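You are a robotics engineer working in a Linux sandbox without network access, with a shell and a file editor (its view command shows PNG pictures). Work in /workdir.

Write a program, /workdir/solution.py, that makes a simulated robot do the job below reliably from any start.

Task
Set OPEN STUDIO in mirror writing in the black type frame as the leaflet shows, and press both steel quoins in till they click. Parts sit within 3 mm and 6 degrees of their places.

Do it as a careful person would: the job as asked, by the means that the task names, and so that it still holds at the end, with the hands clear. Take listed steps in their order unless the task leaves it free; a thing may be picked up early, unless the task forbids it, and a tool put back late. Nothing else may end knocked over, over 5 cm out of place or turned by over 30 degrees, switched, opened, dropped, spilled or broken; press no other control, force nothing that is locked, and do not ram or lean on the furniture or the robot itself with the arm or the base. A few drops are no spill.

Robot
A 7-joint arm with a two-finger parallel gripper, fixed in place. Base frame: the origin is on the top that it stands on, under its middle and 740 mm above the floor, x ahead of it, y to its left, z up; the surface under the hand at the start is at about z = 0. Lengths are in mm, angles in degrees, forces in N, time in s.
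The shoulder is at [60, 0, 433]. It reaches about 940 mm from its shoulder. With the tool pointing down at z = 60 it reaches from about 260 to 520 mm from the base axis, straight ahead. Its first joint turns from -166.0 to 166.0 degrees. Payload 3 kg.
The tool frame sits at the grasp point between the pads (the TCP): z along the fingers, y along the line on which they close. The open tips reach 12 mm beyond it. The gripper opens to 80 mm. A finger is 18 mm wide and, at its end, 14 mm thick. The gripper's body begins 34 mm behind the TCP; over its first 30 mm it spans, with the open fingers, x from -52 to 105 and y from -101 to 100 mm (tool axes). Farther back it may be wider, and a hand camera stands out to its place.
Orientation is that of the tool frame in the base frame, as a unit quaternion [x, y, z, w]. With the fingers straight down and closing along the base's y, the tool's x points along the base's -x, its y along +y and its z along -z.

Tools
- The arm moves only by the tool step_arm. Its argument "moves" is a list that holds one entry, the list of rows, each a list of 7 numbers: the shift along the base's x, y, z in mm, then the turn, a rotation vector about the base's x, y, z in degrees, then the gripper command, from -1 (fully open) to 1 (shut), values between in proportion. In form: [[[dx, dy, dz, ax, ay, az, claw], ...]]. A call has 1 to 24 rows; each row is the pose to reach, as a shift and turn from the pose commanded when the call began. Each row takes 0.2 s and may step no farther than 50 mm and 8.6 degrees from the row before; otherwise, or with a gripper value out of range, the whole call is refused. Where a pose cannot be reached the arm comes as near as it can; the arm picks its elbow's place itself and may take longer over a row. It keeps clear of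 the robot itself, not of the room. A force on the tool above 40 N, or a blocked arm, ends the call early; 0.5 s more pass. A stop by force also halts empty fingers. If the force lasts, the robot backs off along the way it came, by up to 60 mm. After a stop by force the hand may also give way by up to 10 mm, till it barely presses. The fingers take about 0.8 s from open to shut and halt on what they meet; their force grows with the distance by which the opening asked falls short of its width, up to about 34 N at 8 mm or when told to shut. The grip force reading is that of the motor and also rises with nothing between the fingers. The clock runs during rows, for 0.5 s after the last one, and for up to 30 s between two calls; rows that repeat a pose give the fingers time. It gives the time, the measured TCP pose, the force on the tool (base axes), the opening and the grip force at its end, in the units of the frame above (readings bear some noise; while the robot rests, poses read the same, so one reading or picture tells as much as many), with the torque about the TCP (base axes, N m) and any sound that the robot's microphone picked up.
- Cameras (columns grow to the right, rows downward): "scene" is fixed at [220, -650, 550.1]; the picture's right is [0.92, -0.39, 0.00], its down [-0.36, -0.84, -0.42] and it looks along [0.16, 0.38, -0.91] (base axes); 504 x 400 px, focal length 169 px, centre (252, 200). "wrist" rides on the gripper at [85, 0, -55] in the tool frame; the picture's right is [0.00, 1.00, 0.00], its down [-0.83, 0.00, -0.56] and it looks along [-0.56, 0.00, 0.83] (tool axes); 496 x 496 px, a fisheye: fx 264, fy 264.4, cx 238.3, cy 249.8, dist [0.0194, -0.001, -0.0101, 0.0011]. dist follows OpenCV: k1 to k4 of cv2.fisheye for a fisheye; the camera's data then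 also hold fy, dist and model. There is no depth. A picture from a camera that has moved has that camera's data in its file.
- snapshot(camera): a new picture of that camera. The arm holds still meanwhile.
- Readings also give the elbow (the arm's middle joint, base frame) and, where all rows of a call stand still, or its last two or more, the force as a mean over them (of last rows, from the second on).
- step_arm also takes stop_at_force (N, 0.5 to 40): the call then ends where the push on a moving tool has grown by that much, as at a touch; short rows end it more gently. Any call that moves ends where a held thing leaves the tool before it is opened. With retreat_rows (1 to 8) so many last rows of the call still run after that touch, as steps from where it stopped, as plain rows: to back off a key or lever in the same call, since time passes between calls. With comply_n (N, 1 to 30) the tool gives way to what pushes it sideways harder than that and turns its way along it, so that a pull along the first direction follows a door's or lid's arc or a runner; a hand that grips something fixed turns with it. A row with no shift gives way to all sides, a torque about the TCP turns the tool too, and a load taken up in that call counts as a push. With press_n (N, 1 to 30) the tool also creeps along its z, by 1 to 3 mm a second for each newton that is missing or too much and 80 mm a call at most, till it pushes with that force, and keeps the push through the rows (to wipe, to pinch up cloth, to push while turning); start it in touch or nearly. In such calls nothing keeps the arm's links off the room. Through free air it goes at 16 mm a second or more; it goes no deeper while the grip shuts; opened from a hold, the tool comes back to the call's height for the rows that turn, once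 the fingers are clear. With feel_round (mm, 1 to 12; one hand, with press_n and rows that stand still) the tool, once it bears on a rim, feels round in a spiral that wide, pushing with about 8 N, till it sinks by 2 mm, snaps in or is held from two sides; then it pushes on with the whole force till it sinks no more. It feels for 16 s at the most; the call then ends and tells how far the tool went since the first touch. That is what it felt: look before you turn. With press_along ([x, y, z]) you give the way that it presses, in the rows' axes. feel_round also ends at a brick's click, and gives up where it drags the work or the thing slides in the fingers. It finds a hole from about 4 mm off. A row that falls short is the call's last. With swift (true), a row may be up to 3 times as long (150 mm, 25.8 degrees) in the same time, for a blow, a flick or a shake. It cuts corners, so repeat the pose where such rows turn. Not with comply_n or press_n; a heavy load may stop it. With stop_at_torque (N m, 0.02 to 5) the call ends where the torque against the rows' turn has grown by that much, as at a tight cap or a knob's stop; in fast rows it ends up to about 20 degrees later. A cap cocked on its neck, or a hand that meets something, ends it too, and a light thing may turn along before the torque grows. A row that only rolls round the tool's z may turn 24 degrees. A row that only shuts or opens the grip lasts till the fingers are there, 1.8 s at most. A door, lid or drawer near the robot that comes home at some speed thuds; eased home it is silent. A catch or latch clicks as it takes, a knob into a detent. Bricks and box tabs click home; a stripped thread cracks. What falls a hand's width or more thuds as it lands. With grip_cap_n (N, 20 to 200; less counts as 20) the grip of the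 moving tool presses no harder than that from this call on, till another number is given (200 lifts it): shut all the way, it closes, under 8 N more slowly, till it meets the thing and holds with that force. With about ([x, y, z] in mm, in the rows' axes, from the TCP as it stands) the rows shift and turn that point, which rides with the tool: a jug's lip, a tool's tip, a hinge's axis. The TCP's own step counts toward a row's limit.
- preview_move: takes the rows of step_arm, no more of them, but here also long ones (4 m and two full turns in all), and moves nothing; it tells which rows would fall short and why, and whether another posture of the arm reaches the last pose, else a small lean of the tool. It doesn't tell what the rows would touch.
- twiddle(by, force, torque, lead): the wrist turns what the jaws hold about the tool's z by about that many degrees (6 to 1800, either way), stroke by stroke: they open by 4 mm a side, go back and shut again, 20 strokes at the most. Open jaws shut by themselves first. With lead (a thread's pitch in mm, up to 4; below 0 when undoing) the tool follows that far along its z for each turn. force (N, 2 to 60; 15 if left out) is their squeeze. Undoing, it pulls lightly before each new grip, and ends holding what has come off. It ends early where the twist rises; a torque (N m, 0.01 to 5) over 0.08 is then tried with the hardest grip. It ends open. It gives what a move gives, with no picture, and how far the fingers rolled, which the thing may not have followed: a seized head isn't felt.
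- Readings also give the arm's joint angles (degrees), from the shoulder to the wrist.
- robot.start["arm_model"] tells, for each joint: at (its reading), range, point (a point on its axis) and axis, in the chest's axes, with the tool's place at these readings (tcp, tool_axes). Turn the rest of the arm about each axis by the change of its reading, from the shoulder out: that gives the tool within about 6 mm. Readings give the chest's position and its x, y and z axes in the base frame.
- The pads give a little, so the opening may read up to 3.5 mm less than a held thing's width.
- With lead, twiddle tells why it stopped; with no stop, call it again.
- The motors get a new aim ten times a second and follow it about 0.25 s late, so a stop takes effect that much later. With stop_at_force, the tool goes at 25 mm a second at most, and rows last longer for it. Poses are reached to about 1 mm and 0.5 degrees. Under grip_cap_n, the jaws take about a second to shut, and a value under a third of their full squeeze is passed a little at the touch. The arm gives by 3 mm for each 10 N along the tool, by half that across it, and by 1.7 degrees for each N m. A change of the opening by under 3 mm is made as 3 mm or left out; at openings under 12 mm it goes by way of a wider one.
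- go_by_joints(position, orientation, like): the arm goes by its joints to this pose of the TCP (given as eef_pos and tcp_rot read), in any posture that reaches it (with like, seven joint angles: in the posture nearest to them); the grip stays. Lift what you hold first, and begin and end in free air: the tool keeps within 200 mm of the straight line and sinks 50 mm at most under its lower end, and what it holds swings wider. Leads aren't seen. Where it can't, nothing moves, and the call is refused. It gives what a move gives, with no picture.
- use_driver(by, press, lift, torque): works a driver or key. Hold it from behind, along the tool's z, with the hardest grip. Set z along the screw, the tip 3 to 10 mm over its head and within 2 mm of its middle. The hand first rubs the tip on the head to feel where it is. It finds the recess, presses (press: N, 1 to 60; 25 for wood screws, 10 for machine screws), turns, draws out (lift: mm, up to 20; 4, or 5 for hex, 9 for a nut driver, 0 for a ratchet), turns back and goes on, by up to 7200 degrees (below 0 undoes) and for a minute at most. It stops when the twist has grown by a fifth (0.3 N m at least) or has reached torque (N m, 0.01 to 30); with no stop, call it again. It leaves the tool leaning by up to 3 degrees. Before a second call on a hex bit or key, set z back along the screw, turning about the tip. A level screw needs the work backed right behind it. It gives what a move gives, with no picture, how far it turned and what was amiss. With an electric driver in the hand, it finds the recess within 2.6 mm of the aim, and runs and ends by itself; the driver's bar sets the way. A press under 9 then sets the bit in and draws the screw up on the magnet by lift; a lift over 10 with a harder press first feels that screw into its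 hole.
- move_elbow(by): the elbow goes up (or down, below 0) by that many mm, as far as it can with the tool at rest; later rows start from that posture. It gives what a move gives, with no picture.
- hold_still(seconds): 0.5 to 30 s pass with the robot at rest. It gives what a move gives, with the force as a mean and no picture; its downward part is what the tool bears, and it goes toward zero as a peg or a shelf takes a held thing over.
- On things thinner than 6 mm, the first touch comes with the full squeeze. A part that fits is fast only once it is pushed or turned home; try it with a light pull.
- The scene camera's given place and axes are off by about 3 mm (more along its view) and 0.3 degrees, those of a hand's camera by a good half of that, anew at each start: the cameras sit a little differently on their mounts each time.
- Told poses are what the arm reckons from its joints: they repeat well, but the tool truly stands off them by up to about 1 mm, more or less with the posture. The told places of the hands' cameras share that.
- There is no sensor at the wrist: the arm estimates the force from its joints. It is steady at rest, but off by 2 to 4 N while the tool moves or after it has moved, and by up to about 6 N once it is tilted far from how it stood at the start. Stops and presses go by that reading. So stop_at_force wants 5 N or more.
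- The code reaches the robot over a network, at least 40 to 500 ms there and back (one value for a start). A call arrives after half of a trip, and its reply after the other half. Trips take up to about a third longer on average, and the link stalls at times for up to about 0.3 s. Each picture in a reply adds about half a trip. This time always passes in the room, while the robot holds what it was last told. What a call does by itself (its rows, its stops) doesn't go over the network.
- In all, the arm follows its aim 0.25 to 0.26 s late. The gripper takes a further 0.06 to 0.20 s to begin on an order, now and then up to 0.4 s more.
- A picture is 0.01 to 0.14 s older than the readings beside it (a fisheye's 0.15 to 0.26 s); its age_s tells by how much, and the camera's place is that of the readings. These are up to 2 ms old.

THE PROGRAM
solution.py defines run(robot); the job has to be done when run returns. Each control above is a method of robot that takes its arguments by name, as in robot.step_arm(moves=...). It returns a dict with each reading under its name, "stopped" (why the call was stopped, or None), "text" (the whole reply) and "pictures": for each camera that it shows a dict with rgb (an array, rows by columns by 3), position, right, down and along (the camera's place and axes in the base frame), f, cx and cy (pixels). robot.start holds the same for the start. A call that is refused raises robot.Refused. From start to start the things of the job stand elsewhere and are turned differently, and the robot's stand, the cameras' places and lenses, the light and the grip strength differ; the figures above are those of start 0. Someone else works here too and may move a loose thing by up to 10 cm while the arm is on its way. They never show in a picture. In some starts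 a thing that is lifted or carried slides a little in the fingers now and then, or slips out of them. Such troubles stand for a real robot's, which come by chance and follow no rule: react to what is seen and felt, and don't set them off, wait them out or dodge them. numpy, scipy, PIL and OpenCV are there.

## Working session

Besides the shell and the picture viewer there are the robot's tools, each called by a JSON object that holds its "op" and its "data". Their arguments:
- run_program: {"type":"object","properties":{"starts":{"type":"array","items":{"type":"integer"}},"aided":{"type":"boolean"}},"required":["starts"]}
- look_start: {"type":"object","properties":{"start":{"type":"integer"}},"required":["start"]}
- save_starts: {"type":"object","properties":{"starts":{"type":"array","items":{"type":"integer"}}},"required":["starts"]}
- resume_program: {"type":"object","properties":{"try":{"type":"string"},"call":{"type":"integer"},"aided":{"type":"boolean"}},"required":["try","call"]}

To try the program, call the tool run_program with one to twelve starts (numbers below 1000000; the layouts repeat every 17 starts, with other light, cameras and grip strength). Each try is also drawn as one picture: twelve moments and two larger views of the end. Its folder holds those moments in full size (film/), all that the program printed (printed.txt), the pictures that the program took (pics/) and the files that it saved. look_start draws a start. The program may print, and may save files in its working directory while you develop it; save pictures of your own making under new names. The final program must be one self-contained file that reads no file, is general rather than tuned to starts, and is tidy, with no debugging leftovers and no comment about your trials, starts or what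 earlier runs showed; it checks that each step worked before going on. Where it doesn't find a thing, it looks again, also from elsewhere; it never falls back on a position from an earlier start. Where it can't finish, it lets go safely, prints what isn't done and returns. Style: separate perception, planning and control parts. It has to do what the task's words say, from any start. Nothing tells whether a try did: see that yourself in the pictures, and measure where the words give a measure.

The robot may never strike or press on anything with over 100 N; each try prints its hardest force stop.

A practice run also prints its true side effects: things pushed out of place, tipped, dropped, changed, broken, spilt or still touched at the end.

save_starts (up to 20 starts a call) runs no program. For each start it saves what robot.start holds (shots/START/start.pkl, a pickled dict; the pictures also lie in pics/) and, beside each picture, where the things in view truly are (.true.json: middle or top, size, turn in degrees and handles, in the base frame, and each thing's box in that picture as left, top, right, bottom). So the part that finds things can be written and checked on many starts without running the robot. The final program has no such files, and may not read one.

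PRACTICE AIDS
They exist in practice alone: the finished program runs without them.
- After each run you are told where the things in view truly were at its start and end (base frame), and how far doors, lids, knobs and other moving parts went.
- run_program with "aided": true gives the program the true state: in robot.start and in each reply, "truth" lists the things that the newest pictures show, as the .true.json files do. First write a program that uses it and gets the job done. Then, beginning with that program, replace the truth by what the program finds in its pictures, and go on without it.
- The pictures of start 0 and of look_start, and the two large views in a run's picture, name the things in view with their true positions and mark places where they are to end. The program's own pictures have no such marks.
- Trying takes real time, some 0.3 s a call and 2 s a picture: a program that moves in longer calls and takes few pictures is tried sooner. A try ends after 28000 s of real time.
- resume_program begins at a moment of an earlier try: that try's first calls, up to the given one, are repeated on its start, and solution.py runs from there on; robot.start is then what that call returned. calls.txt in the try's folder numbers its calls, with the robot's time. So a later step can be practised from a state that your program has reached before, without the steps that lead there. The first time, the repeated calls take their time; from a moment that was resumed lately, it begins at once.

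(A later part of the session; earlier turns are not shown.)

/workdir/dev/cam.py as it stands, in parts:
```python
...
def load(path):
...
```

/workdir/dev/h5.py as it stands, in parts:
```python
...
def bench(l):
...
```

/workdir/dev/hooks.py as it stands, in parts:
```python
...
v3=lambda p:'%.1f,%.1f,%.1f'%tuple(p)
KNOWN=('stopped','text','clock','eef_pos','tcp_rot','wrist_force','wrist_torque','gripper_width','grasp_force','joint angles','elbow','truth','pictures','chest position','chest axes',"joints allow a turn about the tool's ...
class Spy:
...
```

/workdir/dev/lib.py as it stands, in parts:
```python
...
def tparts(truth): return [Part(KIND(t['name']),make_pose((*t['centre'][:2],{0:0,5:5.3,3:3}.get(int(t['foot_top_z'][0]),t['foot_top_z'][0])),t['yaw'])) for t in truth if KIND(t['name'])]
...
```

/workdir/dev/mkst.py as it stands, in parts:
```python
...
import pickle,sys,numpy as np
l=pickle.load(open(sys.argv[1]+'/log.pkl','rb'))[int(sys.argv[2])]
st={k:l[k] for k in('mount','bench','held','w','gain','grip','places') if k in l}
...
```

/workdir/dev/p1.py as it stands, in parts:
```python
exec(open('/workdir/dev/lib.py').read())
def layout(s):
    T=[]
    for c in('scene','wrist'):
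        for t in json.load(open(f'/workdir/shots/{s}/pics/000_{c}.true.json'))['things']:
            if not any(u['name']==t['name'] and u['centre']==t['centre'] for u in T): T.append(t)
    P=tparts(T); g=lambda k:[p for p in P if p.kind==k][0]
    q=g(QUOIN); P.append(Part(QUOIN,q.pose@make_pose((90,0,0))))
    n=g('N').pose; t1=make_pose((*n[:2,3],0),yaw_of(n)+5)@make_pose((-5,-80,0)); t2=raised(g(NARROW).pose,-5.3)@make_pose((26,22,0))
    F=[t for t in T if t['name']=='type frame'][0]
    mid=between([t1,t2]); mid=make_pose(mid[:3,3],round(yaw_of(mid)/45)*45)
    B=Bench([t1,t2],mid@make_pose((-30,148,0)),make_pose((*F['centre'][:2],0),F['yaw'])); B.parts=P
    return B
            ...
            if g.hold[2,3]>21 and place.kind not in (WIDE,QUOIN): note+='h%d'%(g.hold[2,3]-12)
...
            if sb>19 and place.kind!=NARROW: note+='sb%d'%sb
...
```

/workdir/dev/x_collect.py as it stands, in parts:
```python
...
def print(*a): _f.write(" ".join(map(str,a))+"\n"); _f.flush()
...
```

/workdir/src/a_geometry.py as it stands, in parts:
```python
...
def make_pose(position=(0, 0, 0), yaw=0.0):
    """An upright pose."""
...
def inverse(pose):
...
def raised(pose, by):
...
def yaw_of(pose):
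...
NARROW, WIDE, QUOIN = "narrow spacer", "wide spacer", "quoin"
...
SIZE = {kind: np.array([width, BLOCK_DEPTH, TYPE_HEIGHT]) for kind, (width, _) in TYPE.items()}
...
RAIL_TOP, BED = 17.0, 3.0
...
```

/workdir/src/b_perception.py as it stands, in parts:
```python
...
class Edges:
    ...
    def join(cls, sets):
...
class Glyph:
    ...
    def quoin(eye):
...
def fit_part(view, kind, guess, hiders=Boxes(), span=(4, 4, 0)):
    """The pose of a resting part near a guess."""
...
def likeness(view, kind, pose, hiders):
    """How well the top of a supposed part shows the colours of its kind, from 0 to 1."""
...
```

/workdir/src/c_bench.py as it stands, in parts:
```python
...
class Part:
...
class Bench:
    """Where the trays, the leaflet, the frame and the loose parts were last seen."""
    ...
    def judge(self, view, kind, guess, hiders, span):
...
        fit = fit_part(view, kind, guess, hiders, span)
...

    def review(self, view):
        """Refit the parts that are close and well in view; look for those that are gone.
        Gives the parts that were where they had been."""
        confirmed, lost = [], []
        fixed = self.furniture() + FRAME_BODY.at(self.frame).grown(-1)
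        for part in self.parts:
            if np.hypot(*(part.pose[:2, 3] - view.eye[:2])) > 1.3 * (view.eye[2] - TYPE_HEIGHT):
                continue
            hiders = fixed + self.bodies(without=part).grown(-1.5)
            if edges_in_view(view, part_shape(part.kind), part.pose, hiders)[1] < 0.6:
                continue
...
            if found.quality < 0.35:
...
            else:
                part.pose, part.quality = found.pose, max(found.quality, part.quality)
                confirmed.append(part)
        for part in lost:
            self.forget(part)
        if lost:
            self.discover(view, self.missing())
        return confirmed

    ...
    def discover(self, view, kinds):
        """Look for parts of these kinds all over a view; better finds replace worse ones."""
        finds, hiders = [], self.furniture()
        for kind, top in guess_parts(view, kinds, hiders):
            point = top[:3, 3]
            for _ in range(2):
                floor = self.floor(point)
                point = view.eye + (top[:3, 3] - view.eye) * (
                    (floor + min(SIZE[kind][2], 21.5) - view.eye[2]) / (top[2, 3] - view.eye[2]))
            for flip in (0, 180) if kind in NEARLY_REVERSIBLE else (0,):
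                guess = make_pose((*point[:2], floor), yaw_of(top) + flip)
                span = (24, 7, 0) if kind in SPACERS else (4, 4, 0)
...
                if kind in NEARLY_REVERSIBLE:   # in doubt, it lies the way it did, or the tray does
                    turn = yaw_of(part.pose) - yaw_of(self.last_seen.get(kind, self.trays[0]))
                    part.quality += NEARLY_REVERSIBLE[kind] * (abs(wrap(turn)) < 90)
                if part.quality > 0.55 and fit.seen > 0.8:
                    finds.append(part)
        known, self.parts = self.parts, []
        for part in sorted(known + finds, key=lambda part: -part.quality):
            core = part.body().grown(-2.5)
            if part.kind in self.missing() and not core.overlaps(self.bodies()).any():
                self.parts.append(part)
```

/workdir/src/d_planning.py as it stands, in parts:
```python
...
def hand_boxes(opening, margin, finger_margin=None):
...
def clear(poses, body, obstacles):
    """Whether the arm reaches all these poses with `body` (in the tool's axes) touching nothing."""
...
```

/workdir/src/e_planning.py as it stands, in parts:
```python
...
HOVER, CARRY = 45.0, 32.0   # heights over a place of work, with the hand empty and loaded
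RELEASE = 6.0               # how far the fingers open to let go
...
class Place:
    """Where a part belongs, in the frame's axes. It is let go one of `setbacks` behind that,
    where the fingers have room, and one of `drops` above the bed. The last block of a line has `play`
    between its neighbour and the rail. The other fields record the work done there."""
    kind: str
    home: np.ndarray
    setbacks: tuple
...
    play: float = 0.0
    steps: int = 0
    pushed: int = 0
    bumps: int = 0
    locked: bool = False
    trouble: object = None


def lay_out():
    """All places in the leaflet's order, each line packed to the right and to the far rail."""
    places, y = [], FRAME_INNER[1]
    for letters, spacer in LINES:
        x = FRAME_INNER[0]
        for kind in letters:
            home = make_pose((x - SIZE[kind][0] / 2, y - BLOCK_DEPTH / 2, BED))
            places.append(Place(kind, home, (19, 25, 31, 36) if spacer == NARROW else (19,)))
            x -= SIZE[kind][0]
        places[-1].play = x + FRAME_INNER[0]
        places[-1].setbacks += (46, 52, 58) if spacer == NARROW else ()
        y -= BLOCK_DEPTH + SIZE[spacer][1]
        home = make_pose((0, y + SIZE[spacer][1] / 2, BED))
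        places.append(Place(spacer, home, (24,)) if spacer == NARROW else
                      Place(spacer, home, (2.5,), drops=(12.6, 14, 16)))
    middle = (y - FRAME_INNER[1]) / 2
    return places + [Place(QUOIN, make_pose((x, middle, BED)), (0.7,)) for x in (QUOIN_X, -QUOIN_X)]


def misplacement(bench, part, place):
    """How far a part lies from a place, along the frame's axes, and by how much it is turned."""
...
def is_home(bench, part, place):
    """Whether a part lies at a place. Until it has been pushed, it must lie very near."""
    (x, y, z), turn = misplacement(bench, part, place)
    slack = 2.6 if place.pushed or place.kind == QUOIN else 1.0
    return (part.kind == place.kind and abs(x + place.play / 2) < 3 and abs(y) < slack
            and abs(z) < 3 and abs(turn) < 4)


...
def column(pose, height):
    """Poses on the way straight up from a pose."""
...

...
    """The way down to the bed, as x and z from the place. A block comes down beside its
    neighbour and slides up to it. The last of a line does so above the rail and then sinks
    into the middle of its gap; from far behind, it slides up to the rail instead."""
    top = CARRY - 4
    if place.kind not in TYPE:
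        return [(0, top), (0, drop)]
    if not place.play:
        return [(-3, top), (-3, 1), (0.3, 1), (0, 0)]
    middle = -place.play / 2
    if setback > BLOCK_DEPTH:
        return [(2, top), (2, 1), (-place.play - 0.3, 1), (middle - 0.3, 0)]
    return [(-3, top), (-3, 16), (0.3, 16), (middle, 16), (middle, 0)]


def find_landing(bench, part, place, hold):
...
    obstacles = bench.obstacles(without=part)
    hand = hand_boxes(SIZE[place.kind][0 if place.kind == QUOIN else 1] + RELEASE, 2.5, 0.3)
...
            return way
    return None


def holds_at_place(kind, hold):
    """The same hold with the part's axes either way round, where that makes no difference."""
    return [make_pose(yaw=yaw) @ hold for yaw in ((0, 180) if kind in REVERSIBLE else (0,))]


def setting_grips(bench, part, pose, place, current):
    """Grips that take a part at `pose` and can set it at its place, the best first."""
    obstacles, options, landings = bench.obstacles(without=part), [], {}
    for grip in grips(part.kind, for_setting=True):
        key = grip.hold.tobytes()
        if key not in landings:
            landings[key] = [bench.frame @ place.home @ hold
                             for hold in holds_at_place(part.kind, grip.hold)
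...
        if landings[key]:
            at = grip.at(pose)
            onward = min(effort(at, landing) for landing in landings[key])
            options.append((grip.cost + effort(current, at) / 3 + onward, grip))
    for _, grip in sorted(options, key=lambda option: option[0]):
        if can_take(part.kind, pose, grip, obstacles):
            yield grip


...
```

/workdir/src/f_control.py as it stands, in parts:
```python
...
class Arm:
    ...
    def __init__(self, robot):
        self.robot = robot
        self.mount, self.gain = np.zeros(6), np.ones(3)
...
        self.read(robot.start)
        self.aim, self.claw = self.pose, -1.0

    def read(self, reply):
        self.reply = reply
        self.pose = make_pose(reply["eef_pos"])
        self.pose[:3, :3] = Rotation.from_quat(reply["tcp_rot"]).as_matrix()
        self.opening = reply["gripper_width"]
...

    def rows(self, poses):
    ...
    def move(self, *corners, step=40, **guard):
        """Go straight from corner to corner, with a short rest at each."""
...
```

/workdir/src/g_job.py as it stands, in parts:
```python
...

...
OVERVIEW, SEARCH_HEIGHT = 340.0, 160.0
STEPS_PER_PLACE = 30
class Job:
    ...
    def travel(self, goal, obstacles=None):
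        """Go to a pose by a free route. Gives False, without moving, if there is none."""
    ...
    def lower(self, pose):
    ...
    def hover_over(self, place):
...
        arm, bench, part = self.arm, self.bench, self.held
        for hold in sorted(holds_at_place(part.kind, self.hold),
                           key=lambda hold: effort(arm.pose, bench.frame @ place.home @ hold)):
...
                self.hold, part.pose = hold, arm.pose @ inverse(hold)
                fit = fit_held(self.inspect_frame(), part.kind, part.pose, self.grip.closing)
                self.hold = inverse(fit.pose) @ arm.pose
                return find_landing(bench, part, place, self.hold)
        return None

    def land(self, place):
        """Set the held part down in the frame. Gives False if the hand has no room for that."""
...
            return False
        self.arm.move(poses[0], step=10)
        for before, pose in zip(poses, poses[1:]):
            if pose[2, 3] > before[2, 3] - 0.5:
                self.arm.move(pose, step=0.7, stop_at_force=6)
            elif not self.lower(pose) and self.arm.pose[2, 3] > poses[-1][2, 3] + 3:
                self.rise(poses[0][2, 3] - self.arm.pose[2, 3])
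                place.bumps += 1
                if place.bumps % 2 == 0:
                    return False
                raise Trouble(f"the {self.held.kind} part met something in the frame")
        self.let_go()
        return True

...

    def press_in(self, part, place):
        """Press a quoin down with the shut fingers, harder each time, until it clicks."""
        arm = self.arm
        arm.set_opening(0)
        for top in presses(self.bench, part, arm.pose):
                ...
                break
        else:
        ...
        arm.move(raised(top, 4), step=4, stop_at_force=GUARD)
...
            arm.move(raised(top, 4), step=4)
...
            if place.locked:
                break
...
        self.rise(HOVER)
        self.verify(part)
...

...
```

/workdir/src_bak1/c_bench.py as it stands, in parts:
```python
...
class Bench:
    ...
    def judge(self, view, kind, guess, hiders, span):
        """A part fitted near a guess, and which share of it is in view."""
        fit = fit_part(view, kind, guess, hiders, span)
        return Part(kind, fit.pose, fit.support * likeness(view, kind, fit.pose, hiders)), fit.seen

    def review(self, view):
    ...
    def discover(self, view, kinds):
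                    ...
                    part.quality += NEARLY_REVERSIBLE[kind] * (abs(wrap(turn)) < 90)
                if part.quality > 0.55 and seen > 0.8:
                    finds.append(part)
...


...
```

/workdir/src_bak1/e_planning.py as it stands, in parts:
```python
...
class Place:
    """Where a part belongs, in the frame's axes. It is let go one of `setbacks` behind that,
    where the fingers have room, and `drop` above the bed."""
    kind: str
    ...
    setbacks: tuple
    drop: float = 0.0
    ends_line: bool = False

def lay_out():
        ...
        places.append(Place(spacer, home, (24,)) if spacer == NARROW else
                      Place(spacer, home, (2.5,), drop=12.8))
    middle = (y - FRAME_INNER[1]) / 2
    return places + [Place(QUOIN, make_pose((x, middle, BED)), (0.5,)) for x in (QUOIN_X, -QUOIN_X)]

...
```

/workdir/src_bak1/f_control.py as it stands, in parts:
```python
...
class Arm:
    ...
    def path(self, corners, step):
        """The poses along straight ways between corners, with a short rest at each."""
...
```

```bash
cd /workdir && python3 - <<'EOF'
p='src/f_control.py'; s=open(p).read()
s=s.replace('''    def heard(self, sound):
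        return sound in self.reply["text"].lower()

''','')
s=s.replace("        self.read(robot.start)\n","        self.clicks = 0\n        self.read(robot.start)\n")
s=s.replace('''        self.opening = reply["gripper_width"]
''','''        self.opening = reply["gripper_width"]
        self.clicks += any(sound in str(reply.get("heard")) for sound in ("snap", "click"))
''')
open(p,'w').write(s)

p='src/g_job.py'; s=open(p).read()
s=s.replace('''GUARD = 8.0                # a push that ends a careful move, in N
PRESSES = (24.0, 38.0, None)   # for a quoin; the last goes on to the arm's own limit
''','''GUARD = 8.0   # a push that ends a careful move, in N
# Ever firmer presses for a quoin. The last ones go on to the arm's own limit of 40 N.
PRESSES = [dict(step=1.5, stop_at_force=22), dict(step=1.5, stop_at_force=33), dict(step=1.5),
           dict(step=3.5)]
''')
s=s.replace('''        for force in PRESSES:
            arm.move(raised(top, -22), step=1.5, **({"stop_at_force": force} if force else {}))
            place.locked = arm.heard("click")
            arm.move(raised(top, 4), step=4)
            if place.locked:
                break
''','''        clicks = arm.clicks
        for press in PRESSES:
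            arm.move(raised(top, -24), **press)
            arm.move(raised(top, 4), step=4)
            place.locked = arm.clicks > clicks
            if place.locked:
                break
        place.steps += 0 if place.locked else STEPS_PER_PLACE // 3
''')
s=s.replace('''        """Carry the held part over its place and see how it sits in the fingers. Gives the setback
        at which to set it down, or None if the hand has no room."""''','''        """Carry the held part over its place and see how it sits in the fingers. Gives the way
        on which to set it down, or None if the hand has no room."""''')
s=s.replace('''            setback = find_landing(bench, part, place, hold)
            if setback is not None and self.travel(
                    bench.frame @ place.home @ make_pose((0, -setback, CARRY)) @ hold):
''','''            way = find_landing(bench, part, place, hold)
            if way and self.travel(raised(way[0], 4)):
''')
s=s.replace('''        setback = self.hover_over(place)
        if setback is None:
            return False
        poses = [self.bench.frame @ place.home @ make_pose((x, -setback, z)) @ self.hold
                 for x, z in landing_way(place, setback)]
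''','''        poses = self.hover_over(place)
        if not poses:
            return False
''')
open(p,'w').write(s)

p='src/e_planning.py'; s=open(p).read()
s=s.replace("where the fingers have room, and `drop` above the bed.","where the fingers have room, and one of `drops` above the bed.")
s=s.replace("    drop: float = 0.0\n","    drops: tuple = (0,)\n").replace("drop=12.8","drops=(12.6, 14, 16)")
s=s.replace("Place(QUOIN, make_pose((x, middle, BED)), (0.5,))","Place(QUOIN, make_pose((x, middle, BED)), (0.7,))")
s=s.replace("def landing_way(place, setback):","def landing_way(place, setback, drop):").replace("(0, place.drop)]","(0, drop)]")
a=s.index("def find_landing"); b=s.index("def holds_at_place")
s=s[:a]+'''def find_landing(bench, part, place, hold):
    """Tool poses that set down a part held so, as near its place as the hand has room, or None."""
    obstacles = bench.obstacles(without=part)
    hand = hand_boxes(SIZE[place.kind][0 if place.kind == QUOIN else 1] + RELEASE, 2.5, 0.3)
    for setback, drop in product(place.setbacks, place.drops):
        way = [bench.frame @ place.home @ make_pose((x, -setback, z)) @ hold
               for x, z in landing_way(place, setback, drop)]
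        if clear(column(way[-1], CARRY - drop), hand, obstacles):
            return way
    return None


'''+s[b:]
s=s.replace("if find_landing(bench, part, place, hold) is not None]","if find_landing(bench, part, place, hold)]")
open(p,'w').write(s)

p='src/c_bench.py'; s=open(p).read()
s=s.replace('''        """A part fitted near a guess, and which share of it is in view."""
        fit = fit_part(view, kind, guess, hiders, span)
        return Part(kind, fit.pose, fit.support * likeness(view, kind, fit.pose, hiders)), fit.seen
''','''        """A part fitted near a guess, and that fit."""
        fit = fit_part(view, kind, guess, hiders, span)
        pose = make_pose((*fit.pose[:2, 3], guess[2, 3]), yaw_of(fit.pose))
        return Part(kind, pose, fit.support * likeness(view, kind, fit.pose, hiders)), fit
''')
s=s.replace('''            found, _ = self.judge(view, part.kind, part.pose, hiders, (4, 4, 0))
            if found.quality < 0.35:
                lost.append(part)
            else:
''','''            found, fit = self.judge(view, part.kind, part.pose, hiders, (4, 4, 0))
            if found.quality < 0.35:
                lost += [part] * (fit.support < 0.7)
            else:
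''')
s=s.replace("part, seen = self.judge(view, kind, guess, hiders, span)","part, fit = self.judge(view, kind, guess, hiders, span)").replace("part.quality > 0.55 and seen > 0.8","part.quality > 0.55 and fit.seen > 0.8")
open(p,'w').write(s)
p='dev/hooks.py'; s=open(p).read()
s=s.replace("'mean force')","'mean force','stops so far')")
open(p,'w').write(s)
p='dev/p1.py'; s=open(p).read()
s=s.replace("sb=[x for x in (find_landing(B,part,place,h) for h in holds_at_place(part.kind,g.hold)) if x is not None][0]","sb=[round(-(inverse(B.frame@place.home)@x[-1]@inverse(h))[1,3]) for x,h in ((find_landing(B,part,place,h),h) for h in holds_at_place(part.kind,g.hold)) if x][0]")
open(p,'w').write(s)
EOF
cat > dev/sum.py <<'EOF'
# compact summary of runs: sum.py runs/NNN_*
exec(open('/workdir/dev/lib.py').read())
import re,os
for r in sys.argv[1:]:
    T=open(r+'/dev.txt').read().splitlines(); pr=open(r+'/printed.txt').read().strip().replace('\n',' | ')[:150]
    clock=[m.group(1) for l in T if (m:=re.match(r'\d+  (\d+)s',l))]
    print('##',r[5:],'L%d'%(int(r.split('start')[1])%17),clock[-1]+'s',pr)
    ev=[]; call=''; place=''
    for l in T:
        if l[:1].isdigit(): call=l.split()[0]
        if l.startswith('== place'): place=l.split()[3]
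        if re.search('TROUBLE|SLID|CRASH|FORGET|FRAMEMOVED',l): ev.append((call,re.sub(r'\s+',' ',l.strip())[:80]))
        elif 'STOP' in l and 'press_in' not in l and ('GUARD' not in l or ' lower ' not in l): ev.append((call,l.split()[2]+' '+l.split('STOP')[1][:90].replace(' stopped in row','')))
        elif 'heard' in l: ev.append((call,l.split()[2]+' '+l.split('EXTRA')[1][:40]+l.split('STOP')[-1].split('EXTRA')[0][15:70].replace('the force on the tool passed its','')[:18]))
    seen=Counter(); out=[]
    for c,e in ev:
        k=re.sub(r'[-\d.]+','',e); seen[k]+=1
        if seen[k]<=2: out.append(c+':'+e)
    print('   '+'; '.join(out[:16]), '(+%d more)'%(len(ev)-min(16,len(out))) if len(ev)>min(16,len(out)) else '')
    if os.path.exists(r+'/log.pkl'):
        L=pickle.load(open(r+'/log.pkl','rb')); tr=[l['truth'] for l in L if l['truth'] and any(t['name']=='type frame' for t in l['truth'])]
        if tr:
            f=[t for t in tr[-1] if t['name']=='type frame'][0]; f0=[t for t in tr[0] if t['name']=='type frame'][0]
            B=Bench([],None,make_pose((*f['centre'][:2],0),f['yaw'])); P=tparts(tr[-1]); errs=[]
            for pl in lay_out():
                c=[misplacement(B,p,pl) for p in P if p.kind==pl.kind]
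                c=min(c,key=lambda e:np.hypot(*e[0][:2]),default=None)
                errs.append((pl.kind[:2],np.hypot(*c[0][:2]),abs(c[1])) if c else (pl.kind[:2],999,0))
            print('   worst',[(k,round(float(d),1),round(float(a))) for k,d,a in sorted(errs,key=lambda e:-e[1]-e[2]/2)[:3]],'frame moved %.0f'%np.hypot(*(np.array(f['centre'])-f0['centre'])[:2]))
EOF
python3 dev/build.py dev/hooks.py
```

```text
1790 lines
```

{"op": "run_program", "data": {"starts": [45,38,47,39], "aided": true}}

```text
start 45: the program ran to its end; ended at 967 s after 869 calls; force stops 0; side effects: none; picture: runs/015_start45/film.png
truly, at the start (base frame, mm): type frame middle [274.0, 198.0, 9.0], turned 60.0 degrees; leaf block middle [138.0, 308.0, 17.0], turned -45.0 degrees; letter o block middle [81.0, 364.0, 17.0], turned -46.0 degrees; letter p block middle [25.0, 308.0, 17.0], turned -49.0 degrees; letter e block middle [194.0, 364.0, 17.0], turned -41.0 degrees; letter n block middle [138.0, 421.0, 17.0], turned -50.0 degrees; leaf block middle [332.0, -7.0, 17.0], turned -45.0 degrees; letter s block middle [81.0, 251.0, 17.0], turned -41.0 degrees; letter t block middle [25.0, 421.0, 17.0], turned -49.0 degrees; letter u block middle [313.0, -113.0, 12.0], turned -71.0 degrees; letter d block middle [81.0, 477.0, 17.0], turned -44.0 degrees; letter i block middle [-38.0, 339.0, 17.0], turned 24.0 degrees; letter o block middle [459.0, -108.0, 17.0], turned 69.0 degrees; narrow spacer bar middle [424.0, -7.0, 13.0], turned -45.0 degrees; wide spacer bar middle [460.0, 28.0, 13.0], turned -45.0 degrees; spring quoin middle [460.0, 106.0, 14.0], turned -45.0 degrees
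truly, at the end (base frame, mm): type frame middle [274.0, 198.0, 9.0], turned 60.0 degrees; leaf block middle [267.0, 281.0, 15.0], turned -120.0 degrees; letter o block middle [253.0, 258.0, 15.0], turned -120.0 degrees; letter p block middle [239.0, 233.0, 15.0], turned 60.0 degrees; letter e block middle [227.0, 212.0, 15.0], turned 60.0 degrees; letter n block middle [213.0, 188.0, 15.0], turned 60.0 degrees; leaf block middle [332.0, -7.0, 17.0], turned -45.0 degrees; letter s block middle [81.0, 251.0, 17.0], turned -41.0 degrees; letter t block middle [25.0, 421.0, 17.0], turned -49.0 degrees; letter u block middle [313.0, -113.0, 12.0], turned -71.0 degrees; letter d block middle [81.0, 477.0, 17.0], turned -44.0 degrees; letter i block middle [-38.0, 339.0, 17.0], turned 24.0 degrees; letter o block middle [459.0, -108.0, 17.0], turned 69.0 degrees; narrow spacer bar middle [424.0, -7.0, 13.0], turned -45.0 degrees; wide spacer bar middle [460.0, 28.0, 13.0], turned -45.0 degrees; spring quoin middle [460.0, 106.0, 14.0], turned -45.0 degrees
Stopped: the leaf part could not be set: the leaf part was not where it had been.
Not done: leaf, narrow spacer, S, T, U, D, I, O, wide spacer, quoin, quoin

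start 38: the program ran to its end; ended at 796 s after 526 calls; force stops 0; side effects: none; picture: runs/015_start38/film.png
truly, at the start (base frame, mm): type frame middle [338.0, -458.0, 9.0], turned 166.0 degrees; leaf block middle [315.0, -280.0, 17.0], turned -90.0 degrees; letter o block middle [315.0, -200.0, 17.0], turned -91.0 degrees; letter p block middle [235.0, -200.0, 17.0], turned -94.0 degrees; letter e block middle [395.0, -280.0, 17.0], turned -86.0 degrees; letter n block middle [395.0, -200.0, 17.0], turned -95.0 degrees; leaf block middle [230.0, -640.0, 17.0], turned -90.0 degrees; letter s block middle [235.0, -280.0, 17.0], turned -86.0 degrees; letter t block middle [315.0, -120.0, 17.0], turned -94.0 degrees; letter u block middle [221.0, -741.0, 17.0], turned 82.0 degrees; letter d block middle [395.0, -120.0, 17.0], turned -89.0 degrees; letter i block middle [224.0, -151.0, 17.0], turned 178.0 degrees; letter o block middle [69.0, -723.0, 12.0], turned 174.0 degrees; narrow spacer bar middle [295.0, -705.0, 13.0], turned -90.0 degrees; wide spacer bar middle [345.0, -705.0, 13.0], turned -90.0 degrees; spring quoin middle [400.0, -650.0, 14.0], turned -90.0 degrees
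truly, at the end (base frame, mm): type frame middle [338.0, -458.0, 9.0], turned 165.0 degrees; leaf block middle [259.0, -487.0, 15.0], turned 165.0 degrees; letter o block middle [286.0, -493.0, 15.0], turned 165.0 degrees; letter p block middle [314.0, -501.0, 15.0], turned 165.0 degrees; letter e block middle [336.0, -507.0, 15.0], turned 165.0 degrees; letter n block middle [363.0, -514.0, 15.0], turned 166.0 degrees; leaf block middle [391.0, -521.0, 15.0], turned -14.0 degrees; letter s block middle [235.0, -280.0, 17.0], turned -86.0 degrees; letter t block middle [315.0, -120.0, 17.0], turned -94.0 degrees; letter u block middle [221.0, -741.0, 17.0], turned 82.0 degrees; letter d block middle [395.0, -120.0, 17.0], turned -89.0 degrees; letter i block middle [224.0, -151.0, 17.0], turned 178.0 degrees; letter o block middle [69.0, -723.0, 12.0], turned 174.0 degrees; narrow spacer bar middle [346.0, -259.0, 13.0], turned 0.0 degrees; wide spacer bar middle [345.0, -705.0, 13.0], turned -90.0 degrees; spring quoin middle [400.0, -650.0, 14.0], turned -90.0 degrees
Stopped: the narrow spacer part could not be set: the narrow spacer part met something in the frame.
Not done: narrow spacer, S, T, U, D, I, O, wide spacer, quoin, quoin

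start 47: the program ran to its end; ended at 847 s after 516 calls; force stops 0; side effects: none; picture: runs/015_start47/film.png
truly, at the start (base frame, mm): type frame middle [448.0, 335.0, 9.0], turned 84.0 degrees; leaf block middle [280.0, 315.0, 17.0], turned 0.0 degrees; letter o block middle [200.0, 315.0, 17.0], turned -1.0 degrees; letter p block middle [178.0, 257.0, 17.0], turned 5.0 degrees; letter e block middle [280.0, 395.0, 17.0], turned 4.0 degrees; letter n block middle [200.0, 395.0, 17.0], turned -5.0 degrees; leaf block middle [640.0, 230.0, 17.0], turned 0.0 degrees; letter s block middle [280.0, 235.0, 17.0], turned 4.0 degrees; letter t block middle [120.0, 315.0, 17.0], turned -4.0 degrees; letter u block middle [788.0, 239.0, 17.0], turned 55.0 degrees; letter d block middle [120.0, 395.0, 17.0], turned 1.0 degrees; letter i block middle [96.0, 230.0, 17.0], turned 124.0 degrees; letter o block middle [722.0, 135.0, 12.0], turned 105.0 degrees; narrow spacer bar middle [705.0, 295.0, 13.0], turned 0.0 degrees; wide spacer bar middle [705.0, 345.0, 13.0], turned 0.0 degrees; spring quoin middle [650.0, 400.0, 14.0], turned 0.0 degrees
truly, at the end (base frame, mm): type frame middle [448.0, 336.0, 9.0], turned 84.0 degrees; leaf block middle [408.0, 408.0, 15.0], turned -96.0 degrees; letter o block middle [199.0, 314.0, 17.0], turned 0.0 degrees; letter p block middle [178.0, 257.0, 17.0], turned 5.0 degrees; letter e block middle [280.0, 395.0, 17.0], turned 4.0 degrees; letter n block middle [200.0, 395.0, 17.0], turned -5.0 degrees; leaf block middle [640.0, 230.0, 17.0], turned 0.0 degrees; letter s block middle [280.0, 235.0, 17.0], turned 4.0 degrees; letter t block middle [120.0, 315.0, 17.0], turned -4.0 degrees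; letter u block middle [788.0, 239.0, 17.0], turned 55.0 degrees; letter d block middle [120.0, 395.0, 17.0], turned 1.0 degrees; letter i block middle [96.0, 230.0, 17.0], turned 124.0 degrees; letter o block middle [722.0, 135.0, 12.0], turned 105.0 degrees; narrow spacer bar middle [705.0, 295.0, 13.0], turned 0.0 degrees; wide spacer bar middle [705.0, 345.0, 13.0], turned 0.0 degrees; spring quoin middle [650.0, 400.0, 14.0], turned 0.0 degrees
Stopped: the O part could not be set: None.
Not done: O, P, E, N, leaf, narrow spacer, S, T, U, D, I, O, wide spacer, quoin, quoin

start 39: the program ran to its end; ended at 718 s after 535 calls; force stops 0; side effects: none; picture: runs/015_start39/film.png
truly, at the start (base frame, mm): type frame middle [366.0, -448.0, 9.0], turned -87.0 degrees; leaf block middle [315.0, -280.0, 17.0], turned -90.0 degrees; letter o block middle [315.0, -200.0, 17.0], turned -91.0 degrees; letter p block middle [235.0, -200.0, 17.0], turned -94.0 degrees; letter e block middle [395.0, -280.0, 17.0], turned -86.0 degrees; letter n block middle [395.0, -200.0, 17.0], turned -95.0 degrees; leaf block middle [232.0, -647.0, 17.0], turned -89.0 degrees; letter s block middle [235.0, -280.0, 17.0], turned -86.0 degrees; letter t block middle [315.0, -120.0, 17.0], turned -94.0 degrees; letter u block middle [233.0, -707.0, 17.0], turned -88.0 degrees; letter d block middle [395.0, -120.0, 17.0], turned -89.0 degrees; letter i block middle [215.0, -154.0, 17.0], turned 53.0 degrees; letter o block middle [145.0, -747.0, 12.0], turned -86.0 degrees; narrow spacer bar middle [299.0, -710.0, 13.0], turned -89.0 degrees; wide spacer bar middle [349.0, -709.0, 13.0], turned -89.0 degrees; spring quoin middle [402.0, -652.0, 14.0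], turned -89.0 degrees
truly, at the end (base frame, mm): type frame middle [366.0, -448.0, 9.0], turned -87.0 degrees; leaf block middle [417.0, -514.0, 15.0], turned -87.0 degrees; letter o block middle [416.0, -487.0, 15.0], turned -87.0 degrees; letter p block middle [414.0, -458.0, 15.0], turned -87.0 degrees; letter e block middle [413.0, -435.0, 15.0], turned -87.0 degrees; letter n block middle [412.0, -407.0, 15.0], turned -87.0 degrees; leaf block middle [410.0, -378.0, 15.0], turned -87.0 degrees; letter s block middle [363.0, -514.0, 15.0], turned -87.0 degrees; letter t block middle [362.0, -489.0, 15.0], turned -87.0 degrees; letter u block middle [361.0, -462.0, 15.0], turned -87.0 degrees; letter d block middle [359.0, -432.0, 15.0], turned -87.0 degrees; letter i block middle [358.0, -410.0, 15.0], turned 93.0 degrees; letter o block middle [357.0, -387.0, 15.0], turned -87.0 degrees; narrow spacer bar middle [387.0, -447.0, 11.0], turned -87.0 degrees; wide spacer bar middle [331.0, -450.0, 11.0], turned -87.0 degrees; spring quoin middle [311.0, -490.0, 12.0], turned -87.0 degrees
OPEN STUDIO is set and both quoins have clicked.
```

```bash
cd /workdir; python3 dev/sum.py runs/015_* | cut -c1-1200 | head -40
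```

```text
## 015_start38 L4 796s Stopped: the narrow spacer part could not be set: the narrow spacer part met something in the frame. | Not done: narrow spacer, S, T, U, D, I, O, wide
   296:SLID narrow spacer (2.1,-0.4,0.0|0.0,0.1,0.0) 0.69; 331:SLID narrow spacer (2.8,-0.7,0.4|0.1,0.9,0.3) 0.89; 351:TROUBLE the narrow spacer part met something in the frame; 525:TROUBLE the narrow spacer part could not be set: the narrow spacer part met some (+5 more)
   worst [('D', 338.8, 106), ('T', 322.2, 101), ('I', 346.4, 13)] frame moved 0
## 015_start39 L5 718s OPEN STUDIO is set and both quoins have clicked.
   484:press_in  {'heard': 'snap'}  9: GUARD ; 526:press_in  {'heard': 'snap'}  11: GUARD  
   worst [('qu', 77.9, 0), ('qu', 1.5, 0), ('S', 0.8, 0)] frame moved 0
## 015_start45 L11 967s Stopped: the leaf part could not be set: the leaf part was not where it had been. | Not done: leaf, narrow spacer, S, T, U, D, I, O, wide spacer, quoi
   104:FRAMEMOVED (1.4,-0.4,0.1|0.2); 191:TROUBLE the leaf part was not where it had been; 214:TROUBLE the leaf part was not where it had been; 868:TROUBLE the leaf part could not be set: the leaf part was not where it had been (+29 more)
   worst [('D', 351.5, 104), ('T', 334.2, 109), ('U', 321.3, 131)] frame moved 0
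## 015_start47 L13 847s Stopped: the O part could not be set: None. | Not done: O, P, E, N, leaf, narrow spacer, S, T, U, D, I, O, wide spacer, quoin, quoin
   515:TROUBLE the O part could not be set: None 
   worst [('T', 343.5, 88), ('D', 340.6, 83), ('I', 360.2, 40)] frame moved 1
```

```bash
cd /workdir; echo 47; sed -n '/== place 1 /,$p' runs/015_start47/dev.txt | head -42 | cut -c1-150
```

```text
47
== place 1 O (41.5,47.8,3.0|0.0)
74  130s approach F69.2,11.1,75.6 f -1.4,0.5,-1.3 w 48.0   
76  134s travel 199.6,314.7,70.4 f -0.6,-0.1,-0.4 w 48.0   [67, 30, -8, 156, -35, -8, -84]
77  snap 12 approach/_approach
   review O(-0.7,-0.4,0.0|-0.5)
78  137s approach 199.6,314.7,70.3 f -0.5,-0.2,-0.5 w 45.1   
80  142s travel 198.8,314.3,65.7 f -0.9,-0.9,0.1 w 45.1   [65, 30, 2, 158, 6, -8, -27]
81  snap 13 approach/_approach
   review O(0.3,0.2,0.0|0.2)
   grip O lean 0 drag 0 skew 0 axis 0 h 16
82  144s take 198.9,314.7,50.7 f -0.7,-0.2,0.7 w 45.1   
83  147s take 199.0,314.5,20.8 f -1.2,-1.0,0.9 w 45.1   
84  149s take 198.9,314.4,20.9 f -1.2,-1.0,0.9 w 31.4   
85  151s take 199.2,314.6,52.6 f -2.2,-1.1,-1.6 w 32.0   
87  153s travel 199.0,312.9,53.2 f -1.2,-1.0,-0.9 w 32.0   [66, 33, 1, 157, 5, -10, -28]
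88  156s lower 198.7,312.9,21.0 f -0.5,0.0,0.1 w 32.0   
89  158s let_go 198.6,312.9,20.9 f -0.7,-0.2,0.2 w 38.1   
90  160s rise 199.1,312.7,64.7 f 0.2,-1.3,-1.0 w 38.1   
91  snap 14 verify/let_go
   review O(-0.9,-0.0,0.0|-0.0)
92  162s approach 199.1,312.8,65.1 f -0.4,-1.2,-0.6 w 46.1   
94  164s travel 197.7,313.0,66.4 f 0.2,-1.3,-1.1 w 46.1   [66, 30, 1, 158, 5, -8, -28]
95  snap 15 approach/_approach
   review O(0.0,-0.2,0.0|0.0)
   grip O lean 0 drag 0 skew 0 axis 0 h 16
96  166s take 197.5,312.9,50.9 f -0.5,-1.2,-0.2 w 46.1   
97  169s take 197.7,313.0,21.3 f -1.6,-1.3,-0.1 w 46.1   
98  171s take 197.7,312.9,21.4 f -1.6,-1.3,0.1 w 32.0   
99  174s take 197.8,312.6,52.8 f 0.1,-1.4,-1.9 w 32.0   
101  176s travel 198.6,313.2,53.6 f -0.1,-2.3,-1.9 w 32.0   [66, 33, 1, 157, 4, -10, -27]
102  179s lower 199.2,313.3,21.1 f -0.7,-3.0,-0.6 w 32.0   
103  180s let_go 199.1,313.1,21.0 f -0.5,-2.9,-0.5 w 38.1   
104  182s rise 199.1,312.9,65.8 f -0.1,-1.4,-1.5 w 38.1   
105  snap 16 verify/let_go
   review O(-1.0,-0.1,0.0|0.1)
106  185s approach 199.0,312.9,65.7 f -0.2,-1.3,-1.5 w 46.1   
108  187s travel 199.0,312.9,65.7 f -0.2,-1.3,-1.5 w 46.1   [66, 30, 1, 158, 4, -9, -27]
109  snap 17 approach/_approach
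   review O(0.0,0.0,0.0|0.0)
   grip O lean 0 drag 0 skew 0 axis 0 h 16
110  189s take 198.2,313.6,51.4 f -0.7,-2.1,0.2 w 46.1   
111  192s take 198.1,313.0,20.5 f 0.0,-0.3,-1.2 w 46.1   
```

```bash
cd /workdir && echo 45; sed -n '/== place 5 /,$p' runs/015_start45/dev.txt | head -48 | cut -c1-150
```

```text
45
== place 5 leaf (-67.0,47.8,3.0|0.0)
182  311s approach F-39.7,16.0,75.1 f -0.5,0.3,1.2 w 56.2   
184  314s travel 333.6,-8.3,77.4 f 0.0,-1.3,2.3 w 56.2   [-69, 40, 42, 155, -36, 30, -126]
185  316s move_elbow 333.6,-8.0,77.2 f -1.6,-1.3,2.4 w 56.2   [-28, 26, 18, 156, 20, 26, -166]
186  snap 29 approach/_approach
   review 
188  321s travel 383.5,-6.6,149.0 f -1.9,-0.2,-0.1 w 56.2   [-28, 24, 36, 144, 134, -18, -147]
189  323s travel 391.2,-6.4,160.4 f -1.9,0.2,1.0 w 56.2   [-30, 26, 37, 138, 142, -25, -140]
190  324s move_elbow 391.1,-6.5,160.3 f -1.7,0.3,1.0 w 56.2   [-30, 26, 37, 139, 142, -25, -140]
191  snap 30 visit/search_at
   review na(-0.3,0.3,0.0|-0.0)
   discover missing []
TROUBLE the leaf part was not where it had been
192  326s approach 391.1,-6.5,160.3 f -1.7,0.1,1.0 w 56.2   
193  PREVIEW would fall short: row 1 (row 1: joint 5, 6 at its end (1 is at the shoulder); short by 27.0 mm and 1
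194  PREVIEW would fall short: row 2, 3 (row 2: joint 5, 6 at its end (1 is at the shoulder); short by 32.0 mm an
195  PREVIEW would fall short: row 2, 3 (row 2: joint 5, 6 at its end (1 is at the shoulder); short by 40.0 mm an
196  PREVIEW would fall short: row 2, 3 (row 2: joint 5, 6 at its end (1 is at the shoulder); short by 57.0 mm an
197  PREVIEW would fall short: row 1, 2, 3 (row 1: joint 5, 6 at its end (1 is at the shoulder); short by 81.0 mm
198  328s approach 391.1,-6.5,160.3 f -1.7,0.1,1.1 w 56.2   
199  PREVIEW would fall short: row 1 (row 1: joint 5, 6 at its end (1 is at the shoulder); short by 38.0 mm and 2
200  PREVIEW would fall short: row 2, 3 (row 2: joint 5, 6 at its end (1 is at the shoulder); short by 25.0 mm an
201  PREVIEW would fall short: row 2, 3 (row 2: joint 5, 6 at its end (1 is at the shoulder); short by 31.0 mm an
202  PREVIEW would fall short: row 2, 3 (row 2: joint 5, 6 at its end (1 is at the shoulder); short by 44.0 mm an
203  PREVIEW would fall short: row 1, 2, 3 (row 1: joint 5, 6 at its end (1 is at the shoulder); short by 81.0 mm
204  330s approach 391.1,-6.5,160.3 f -1.9,0.2,1.0 w 56.2   
206  335s travel 340.5,-8.5,88.2 f -0.3,-0.4,1.1 w 56.2   [-34, 24, 24, 159, 36, 19, -164]
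207  337s travel 333.1,-9.8,76.7 f -0.5,-1.5,2.5 w 56.2   [-28, 26, 17, 156, 21, 25, -167]
208  338s move_elbow 333.2,-9.8,76.8 f -0.6,-1.5,2.5 w 56.2   [-28, 26, 17, 156, 21, 25, -167]
209  snap 31 approach/_approach
   review 
211  343s travel 384.2,-7.7,149.6 f -1.0,0.7,0.9 w 56.2   [-26, 23, 34, 144, 137, -18, -151]
212  345s travel 391.8,-6.7,159.8 f -1.0,-0.7,0.6 w 56.2   [-27, 26, 34, 138, 144, -25, -142]
213  346s move_elbow 391.9,-6.6,159.9 f -1.0,-0.8,0.5 w 56.2   [-27, 26, 34, 138, 144, -25, -142]
214  snap 32 visit/search_at
   review na(-0.1,-0.3,0.0|-0.0)
   discover missing []
TROUBLE the leaf part was not where it had been
215  348s approach 391.9,-6.6,159.9 f -0.9,-0.8,0.7 w 56.2   
216  PREVIEW would fall short: row 1 (row 1: joint 5, 6 at its end (1 is at the shoulder); short by 28.0 mm and 1
217  PREVIEW would fall short: row 2, 3 (row 2: joint 5, 6 at its end (1 is at the shoulder); short by 32.0 mm an
218  PREVIEW would fall short: row 2, 3 (row 2: joint 5, 6 at its end (1 is at the shoulder); short by 40.0 mm an
219  PREVIEW would fall short: row 2, 3 (row 2: joint 5, 6 at its end (1 is at the shoulder); short by 57.0 mm an
220  PREVIEW would fall short: row 1, 2, 3 (row 1: joint 5, 6 at its end (1 is at the shoulder); short by 81.0 mm
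221  350s approach 391.9,-6.6,159.9 f -0.9,-0.6,0.5 w 56.2   
222  PREVIEW would fall short: row 1 (row 1: joint 5, 6 at its end (1 is at the shoulder); short by 37.0 mm and 2
223  PREVIEW would fall short: row 2, 3 (row 2: joint 5, 6 at its end (1 is at the shoulder); short by 25.0 mm an
224  PREVIEW would fall short: row 2, 3 (row 2: joint 5, 6 at its end (1 is at the shoulder); short by 31.0 mm an
```

```bash
cd /workdir && echo 38; sed -n '/== place 6 /,$p' runs/015_start38/dev.txt | grep -vE 'move_elbow|take |rise' | head -60 | cut -c1-130
```

```text
38
== place 6 narrow spacer (0.0,20.9,3.0|0.0)
250  394s approach F-67.6,11.5,74.7 f -0.7,-0.4,-0.3 w 25.9   
252  398s travel 294.6,-704.4,65.8 f 0.1,0.0,-0.3 w 25.9   [-60, 68, -17, 67, 22, 48, 9]
254  snap 36 approach/_approach
   review na(-0.8,0.3,0.0|-0.4)
   grip narrow spacer lean 0 drag 0 skew 0 axis 1 h 16
260  411s travel F0.5,-3.4,50.5 f 0.5,-0.3,-0.7 w 11.2   [-65, 42, 5, 124, -13, 14, -34]
261  snap 37 inspect_frame/hover_over
   held narrow spacer (0.3,-0.6,-0.1|-0.0,0.1,-0.1) 0.77
263  415s travel 345.8,-258.2,53.3 f -1.2,0.0,-0.1 w 11.2   [-44, 34, -2, 150, -18, -4, -28]
264  418s lower 346.0,-259.0,22.0 f -0.3,0.9,3.8 w 11.2   
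265  420s let_go 345.8,-259.0,21.9 f -0.4,0.3,0.1 w 18.2   
267  snap 38 verify/let_go
   review na(-0.3,0.0,0.0|-0.1)
268  424s approach 345.5,-258.0,65.9 f -0.4,-0.2,-1.0 w 26.2   
270  425s travel 346.1,-259.1,65.6 f -0.3,-0.3,-0.9 w 26.2   [-45, 31, -1, 151, -18, -2, -28]
271  snap 39 approach/_approach
   review na(-0.5,0.0,0.0|-0.0)
   grip narrow spacer lean 0 drag 0 skew 0 axis 1 h 16
277  436s travel F0.6,-3.1,49.9 f -0.2,0.8,-0.4 w 11.2   [-65, 43, 4, 124, -13, 14, -34]
278  snap 40 inspect_frame/hover_over
   held narrow spacer (1.1,-0.4,0.0|-0.1,-0.0,-0.1) 0.80
280  440s travel 345.9,-258.5,52.5 f -0.8,0.6,-0.8 w 11.2   [-43, 34, -3, 150, -18, -5, -28]
281  443s lower 347.1,-258.0,22.8 f -1.8,-0.4,-0.3 w 11.2 STOP stopped in row 12: GUARD  
282  445s let_go 347.0,-257.9,22.7 f -1.6,-0.4,-0.7 w 18.2   
284  snap 41 verify/let_go
   review na(-0.5,-0.1,0.0|-0.1)
285  448s approach 346.8,-257.7,67.6 f -0.6,0.8,-0.7 w 26.2   
287  450s travel 346.9,-257.6,66.0 f -1.1,0.7,-0.9 w 26.2   [-44, 31, -2, 151, -18, -3, -28]
288  snap 42 approach/_approach
   review na(0.1,0.0,0.0|0.0)
   grip narrow spacer lean 0 drag 0 skew 0 axis 1 h 16
294  461s travel F1.0,-3.0,51.2 f -0.2,0.0,-0.9 w 11.2   [-65, 42, 5, 124, -13, 15, -34]
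296  snap 43 inspect_frame/hover_over
   SLID narrow spacer (2.1,-0.4,0.0|0.0,0.1,0.0) 0.69
298  466s travel 347.6,-258.3,53.3 f -1.4,0.9,0.1 w 11.2   [-43, 34, -3, 150, -18, -4, -27]
299  469s lower 347.8,-258.2,21.1 f -1.5,0.3,0.8 w 11.2   
300  471s let_go 347.8,-258.2,21.1 f -1.0,0.2,-0.2 w 17.1   
302  snap 44 verify/let_go
   review na(-2.3,0.3,0.0|-0.2)
303  475s approach 347.6,-258.2,65.9 f 0.5,0.2,-0.2 w 25.2   
305  476s travel 348.4,-258.0,66.0 f 0.5,-0.1,-0.2 w 25.2   [-44, 31, -2, 151, -18, -2, -27]
306  snap 45 approach/_approach
   review na(-0.0,0.2,0.0|0.0)
   grip narrow spacer lean 0 drag 0 skew 0 axis 1 h 16
312  488s travel F-0.7,-3.3,50.4 f 0.3,0.1,-0.8 w 11.2   [-65, 43, 5, 123, -13, 15, -34]
314  snap 46 inspect_frame/hover_over
   held narrow spacer (0.8,-0.4,0.0|-0.0,-0.0,-0.0) 0.78
316  492s travel 346.5,-258.7,52.1 f -1.5,0.2,-1.6 w 11.2   [-44, 34, -2, 150, -18, -4, -28]
317  496s lower 346.7,-258.5,20.6 f -0.3,0.6,-0.2 w 11.2   
318  497s let_go 346.8,-258.5,20.6 f -0.3,0.7,-0.3 w 17.1   
320  snap 47 verify/let_go
   review na(-0.4,0.4,0.0|-0.1)
321  501s approach 346.3,-258.2,65.4 f -0.6,-0.1,-1.2 w 25.2   
323  502s travel 346.4,-258.3,65.5 f -0.5,0.2,-1.3 w 25.2   [-45, 32, -1, 151, -18, -3, -28]
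324  snap 48 approach/_approach
   review na(-0.0,0.0,0.0|-0.0)
   grip narrow spacer lean 0 drag 0 skew 0 axis 1 h 16
330  513s travel F0.1,-2.6,49.9 f 1.9,-0.2,-0.0 w 11.2   [-65, 43, 5, 123, -13, 15, -34]
331  snap 49 inspect_frame/hover_over
```

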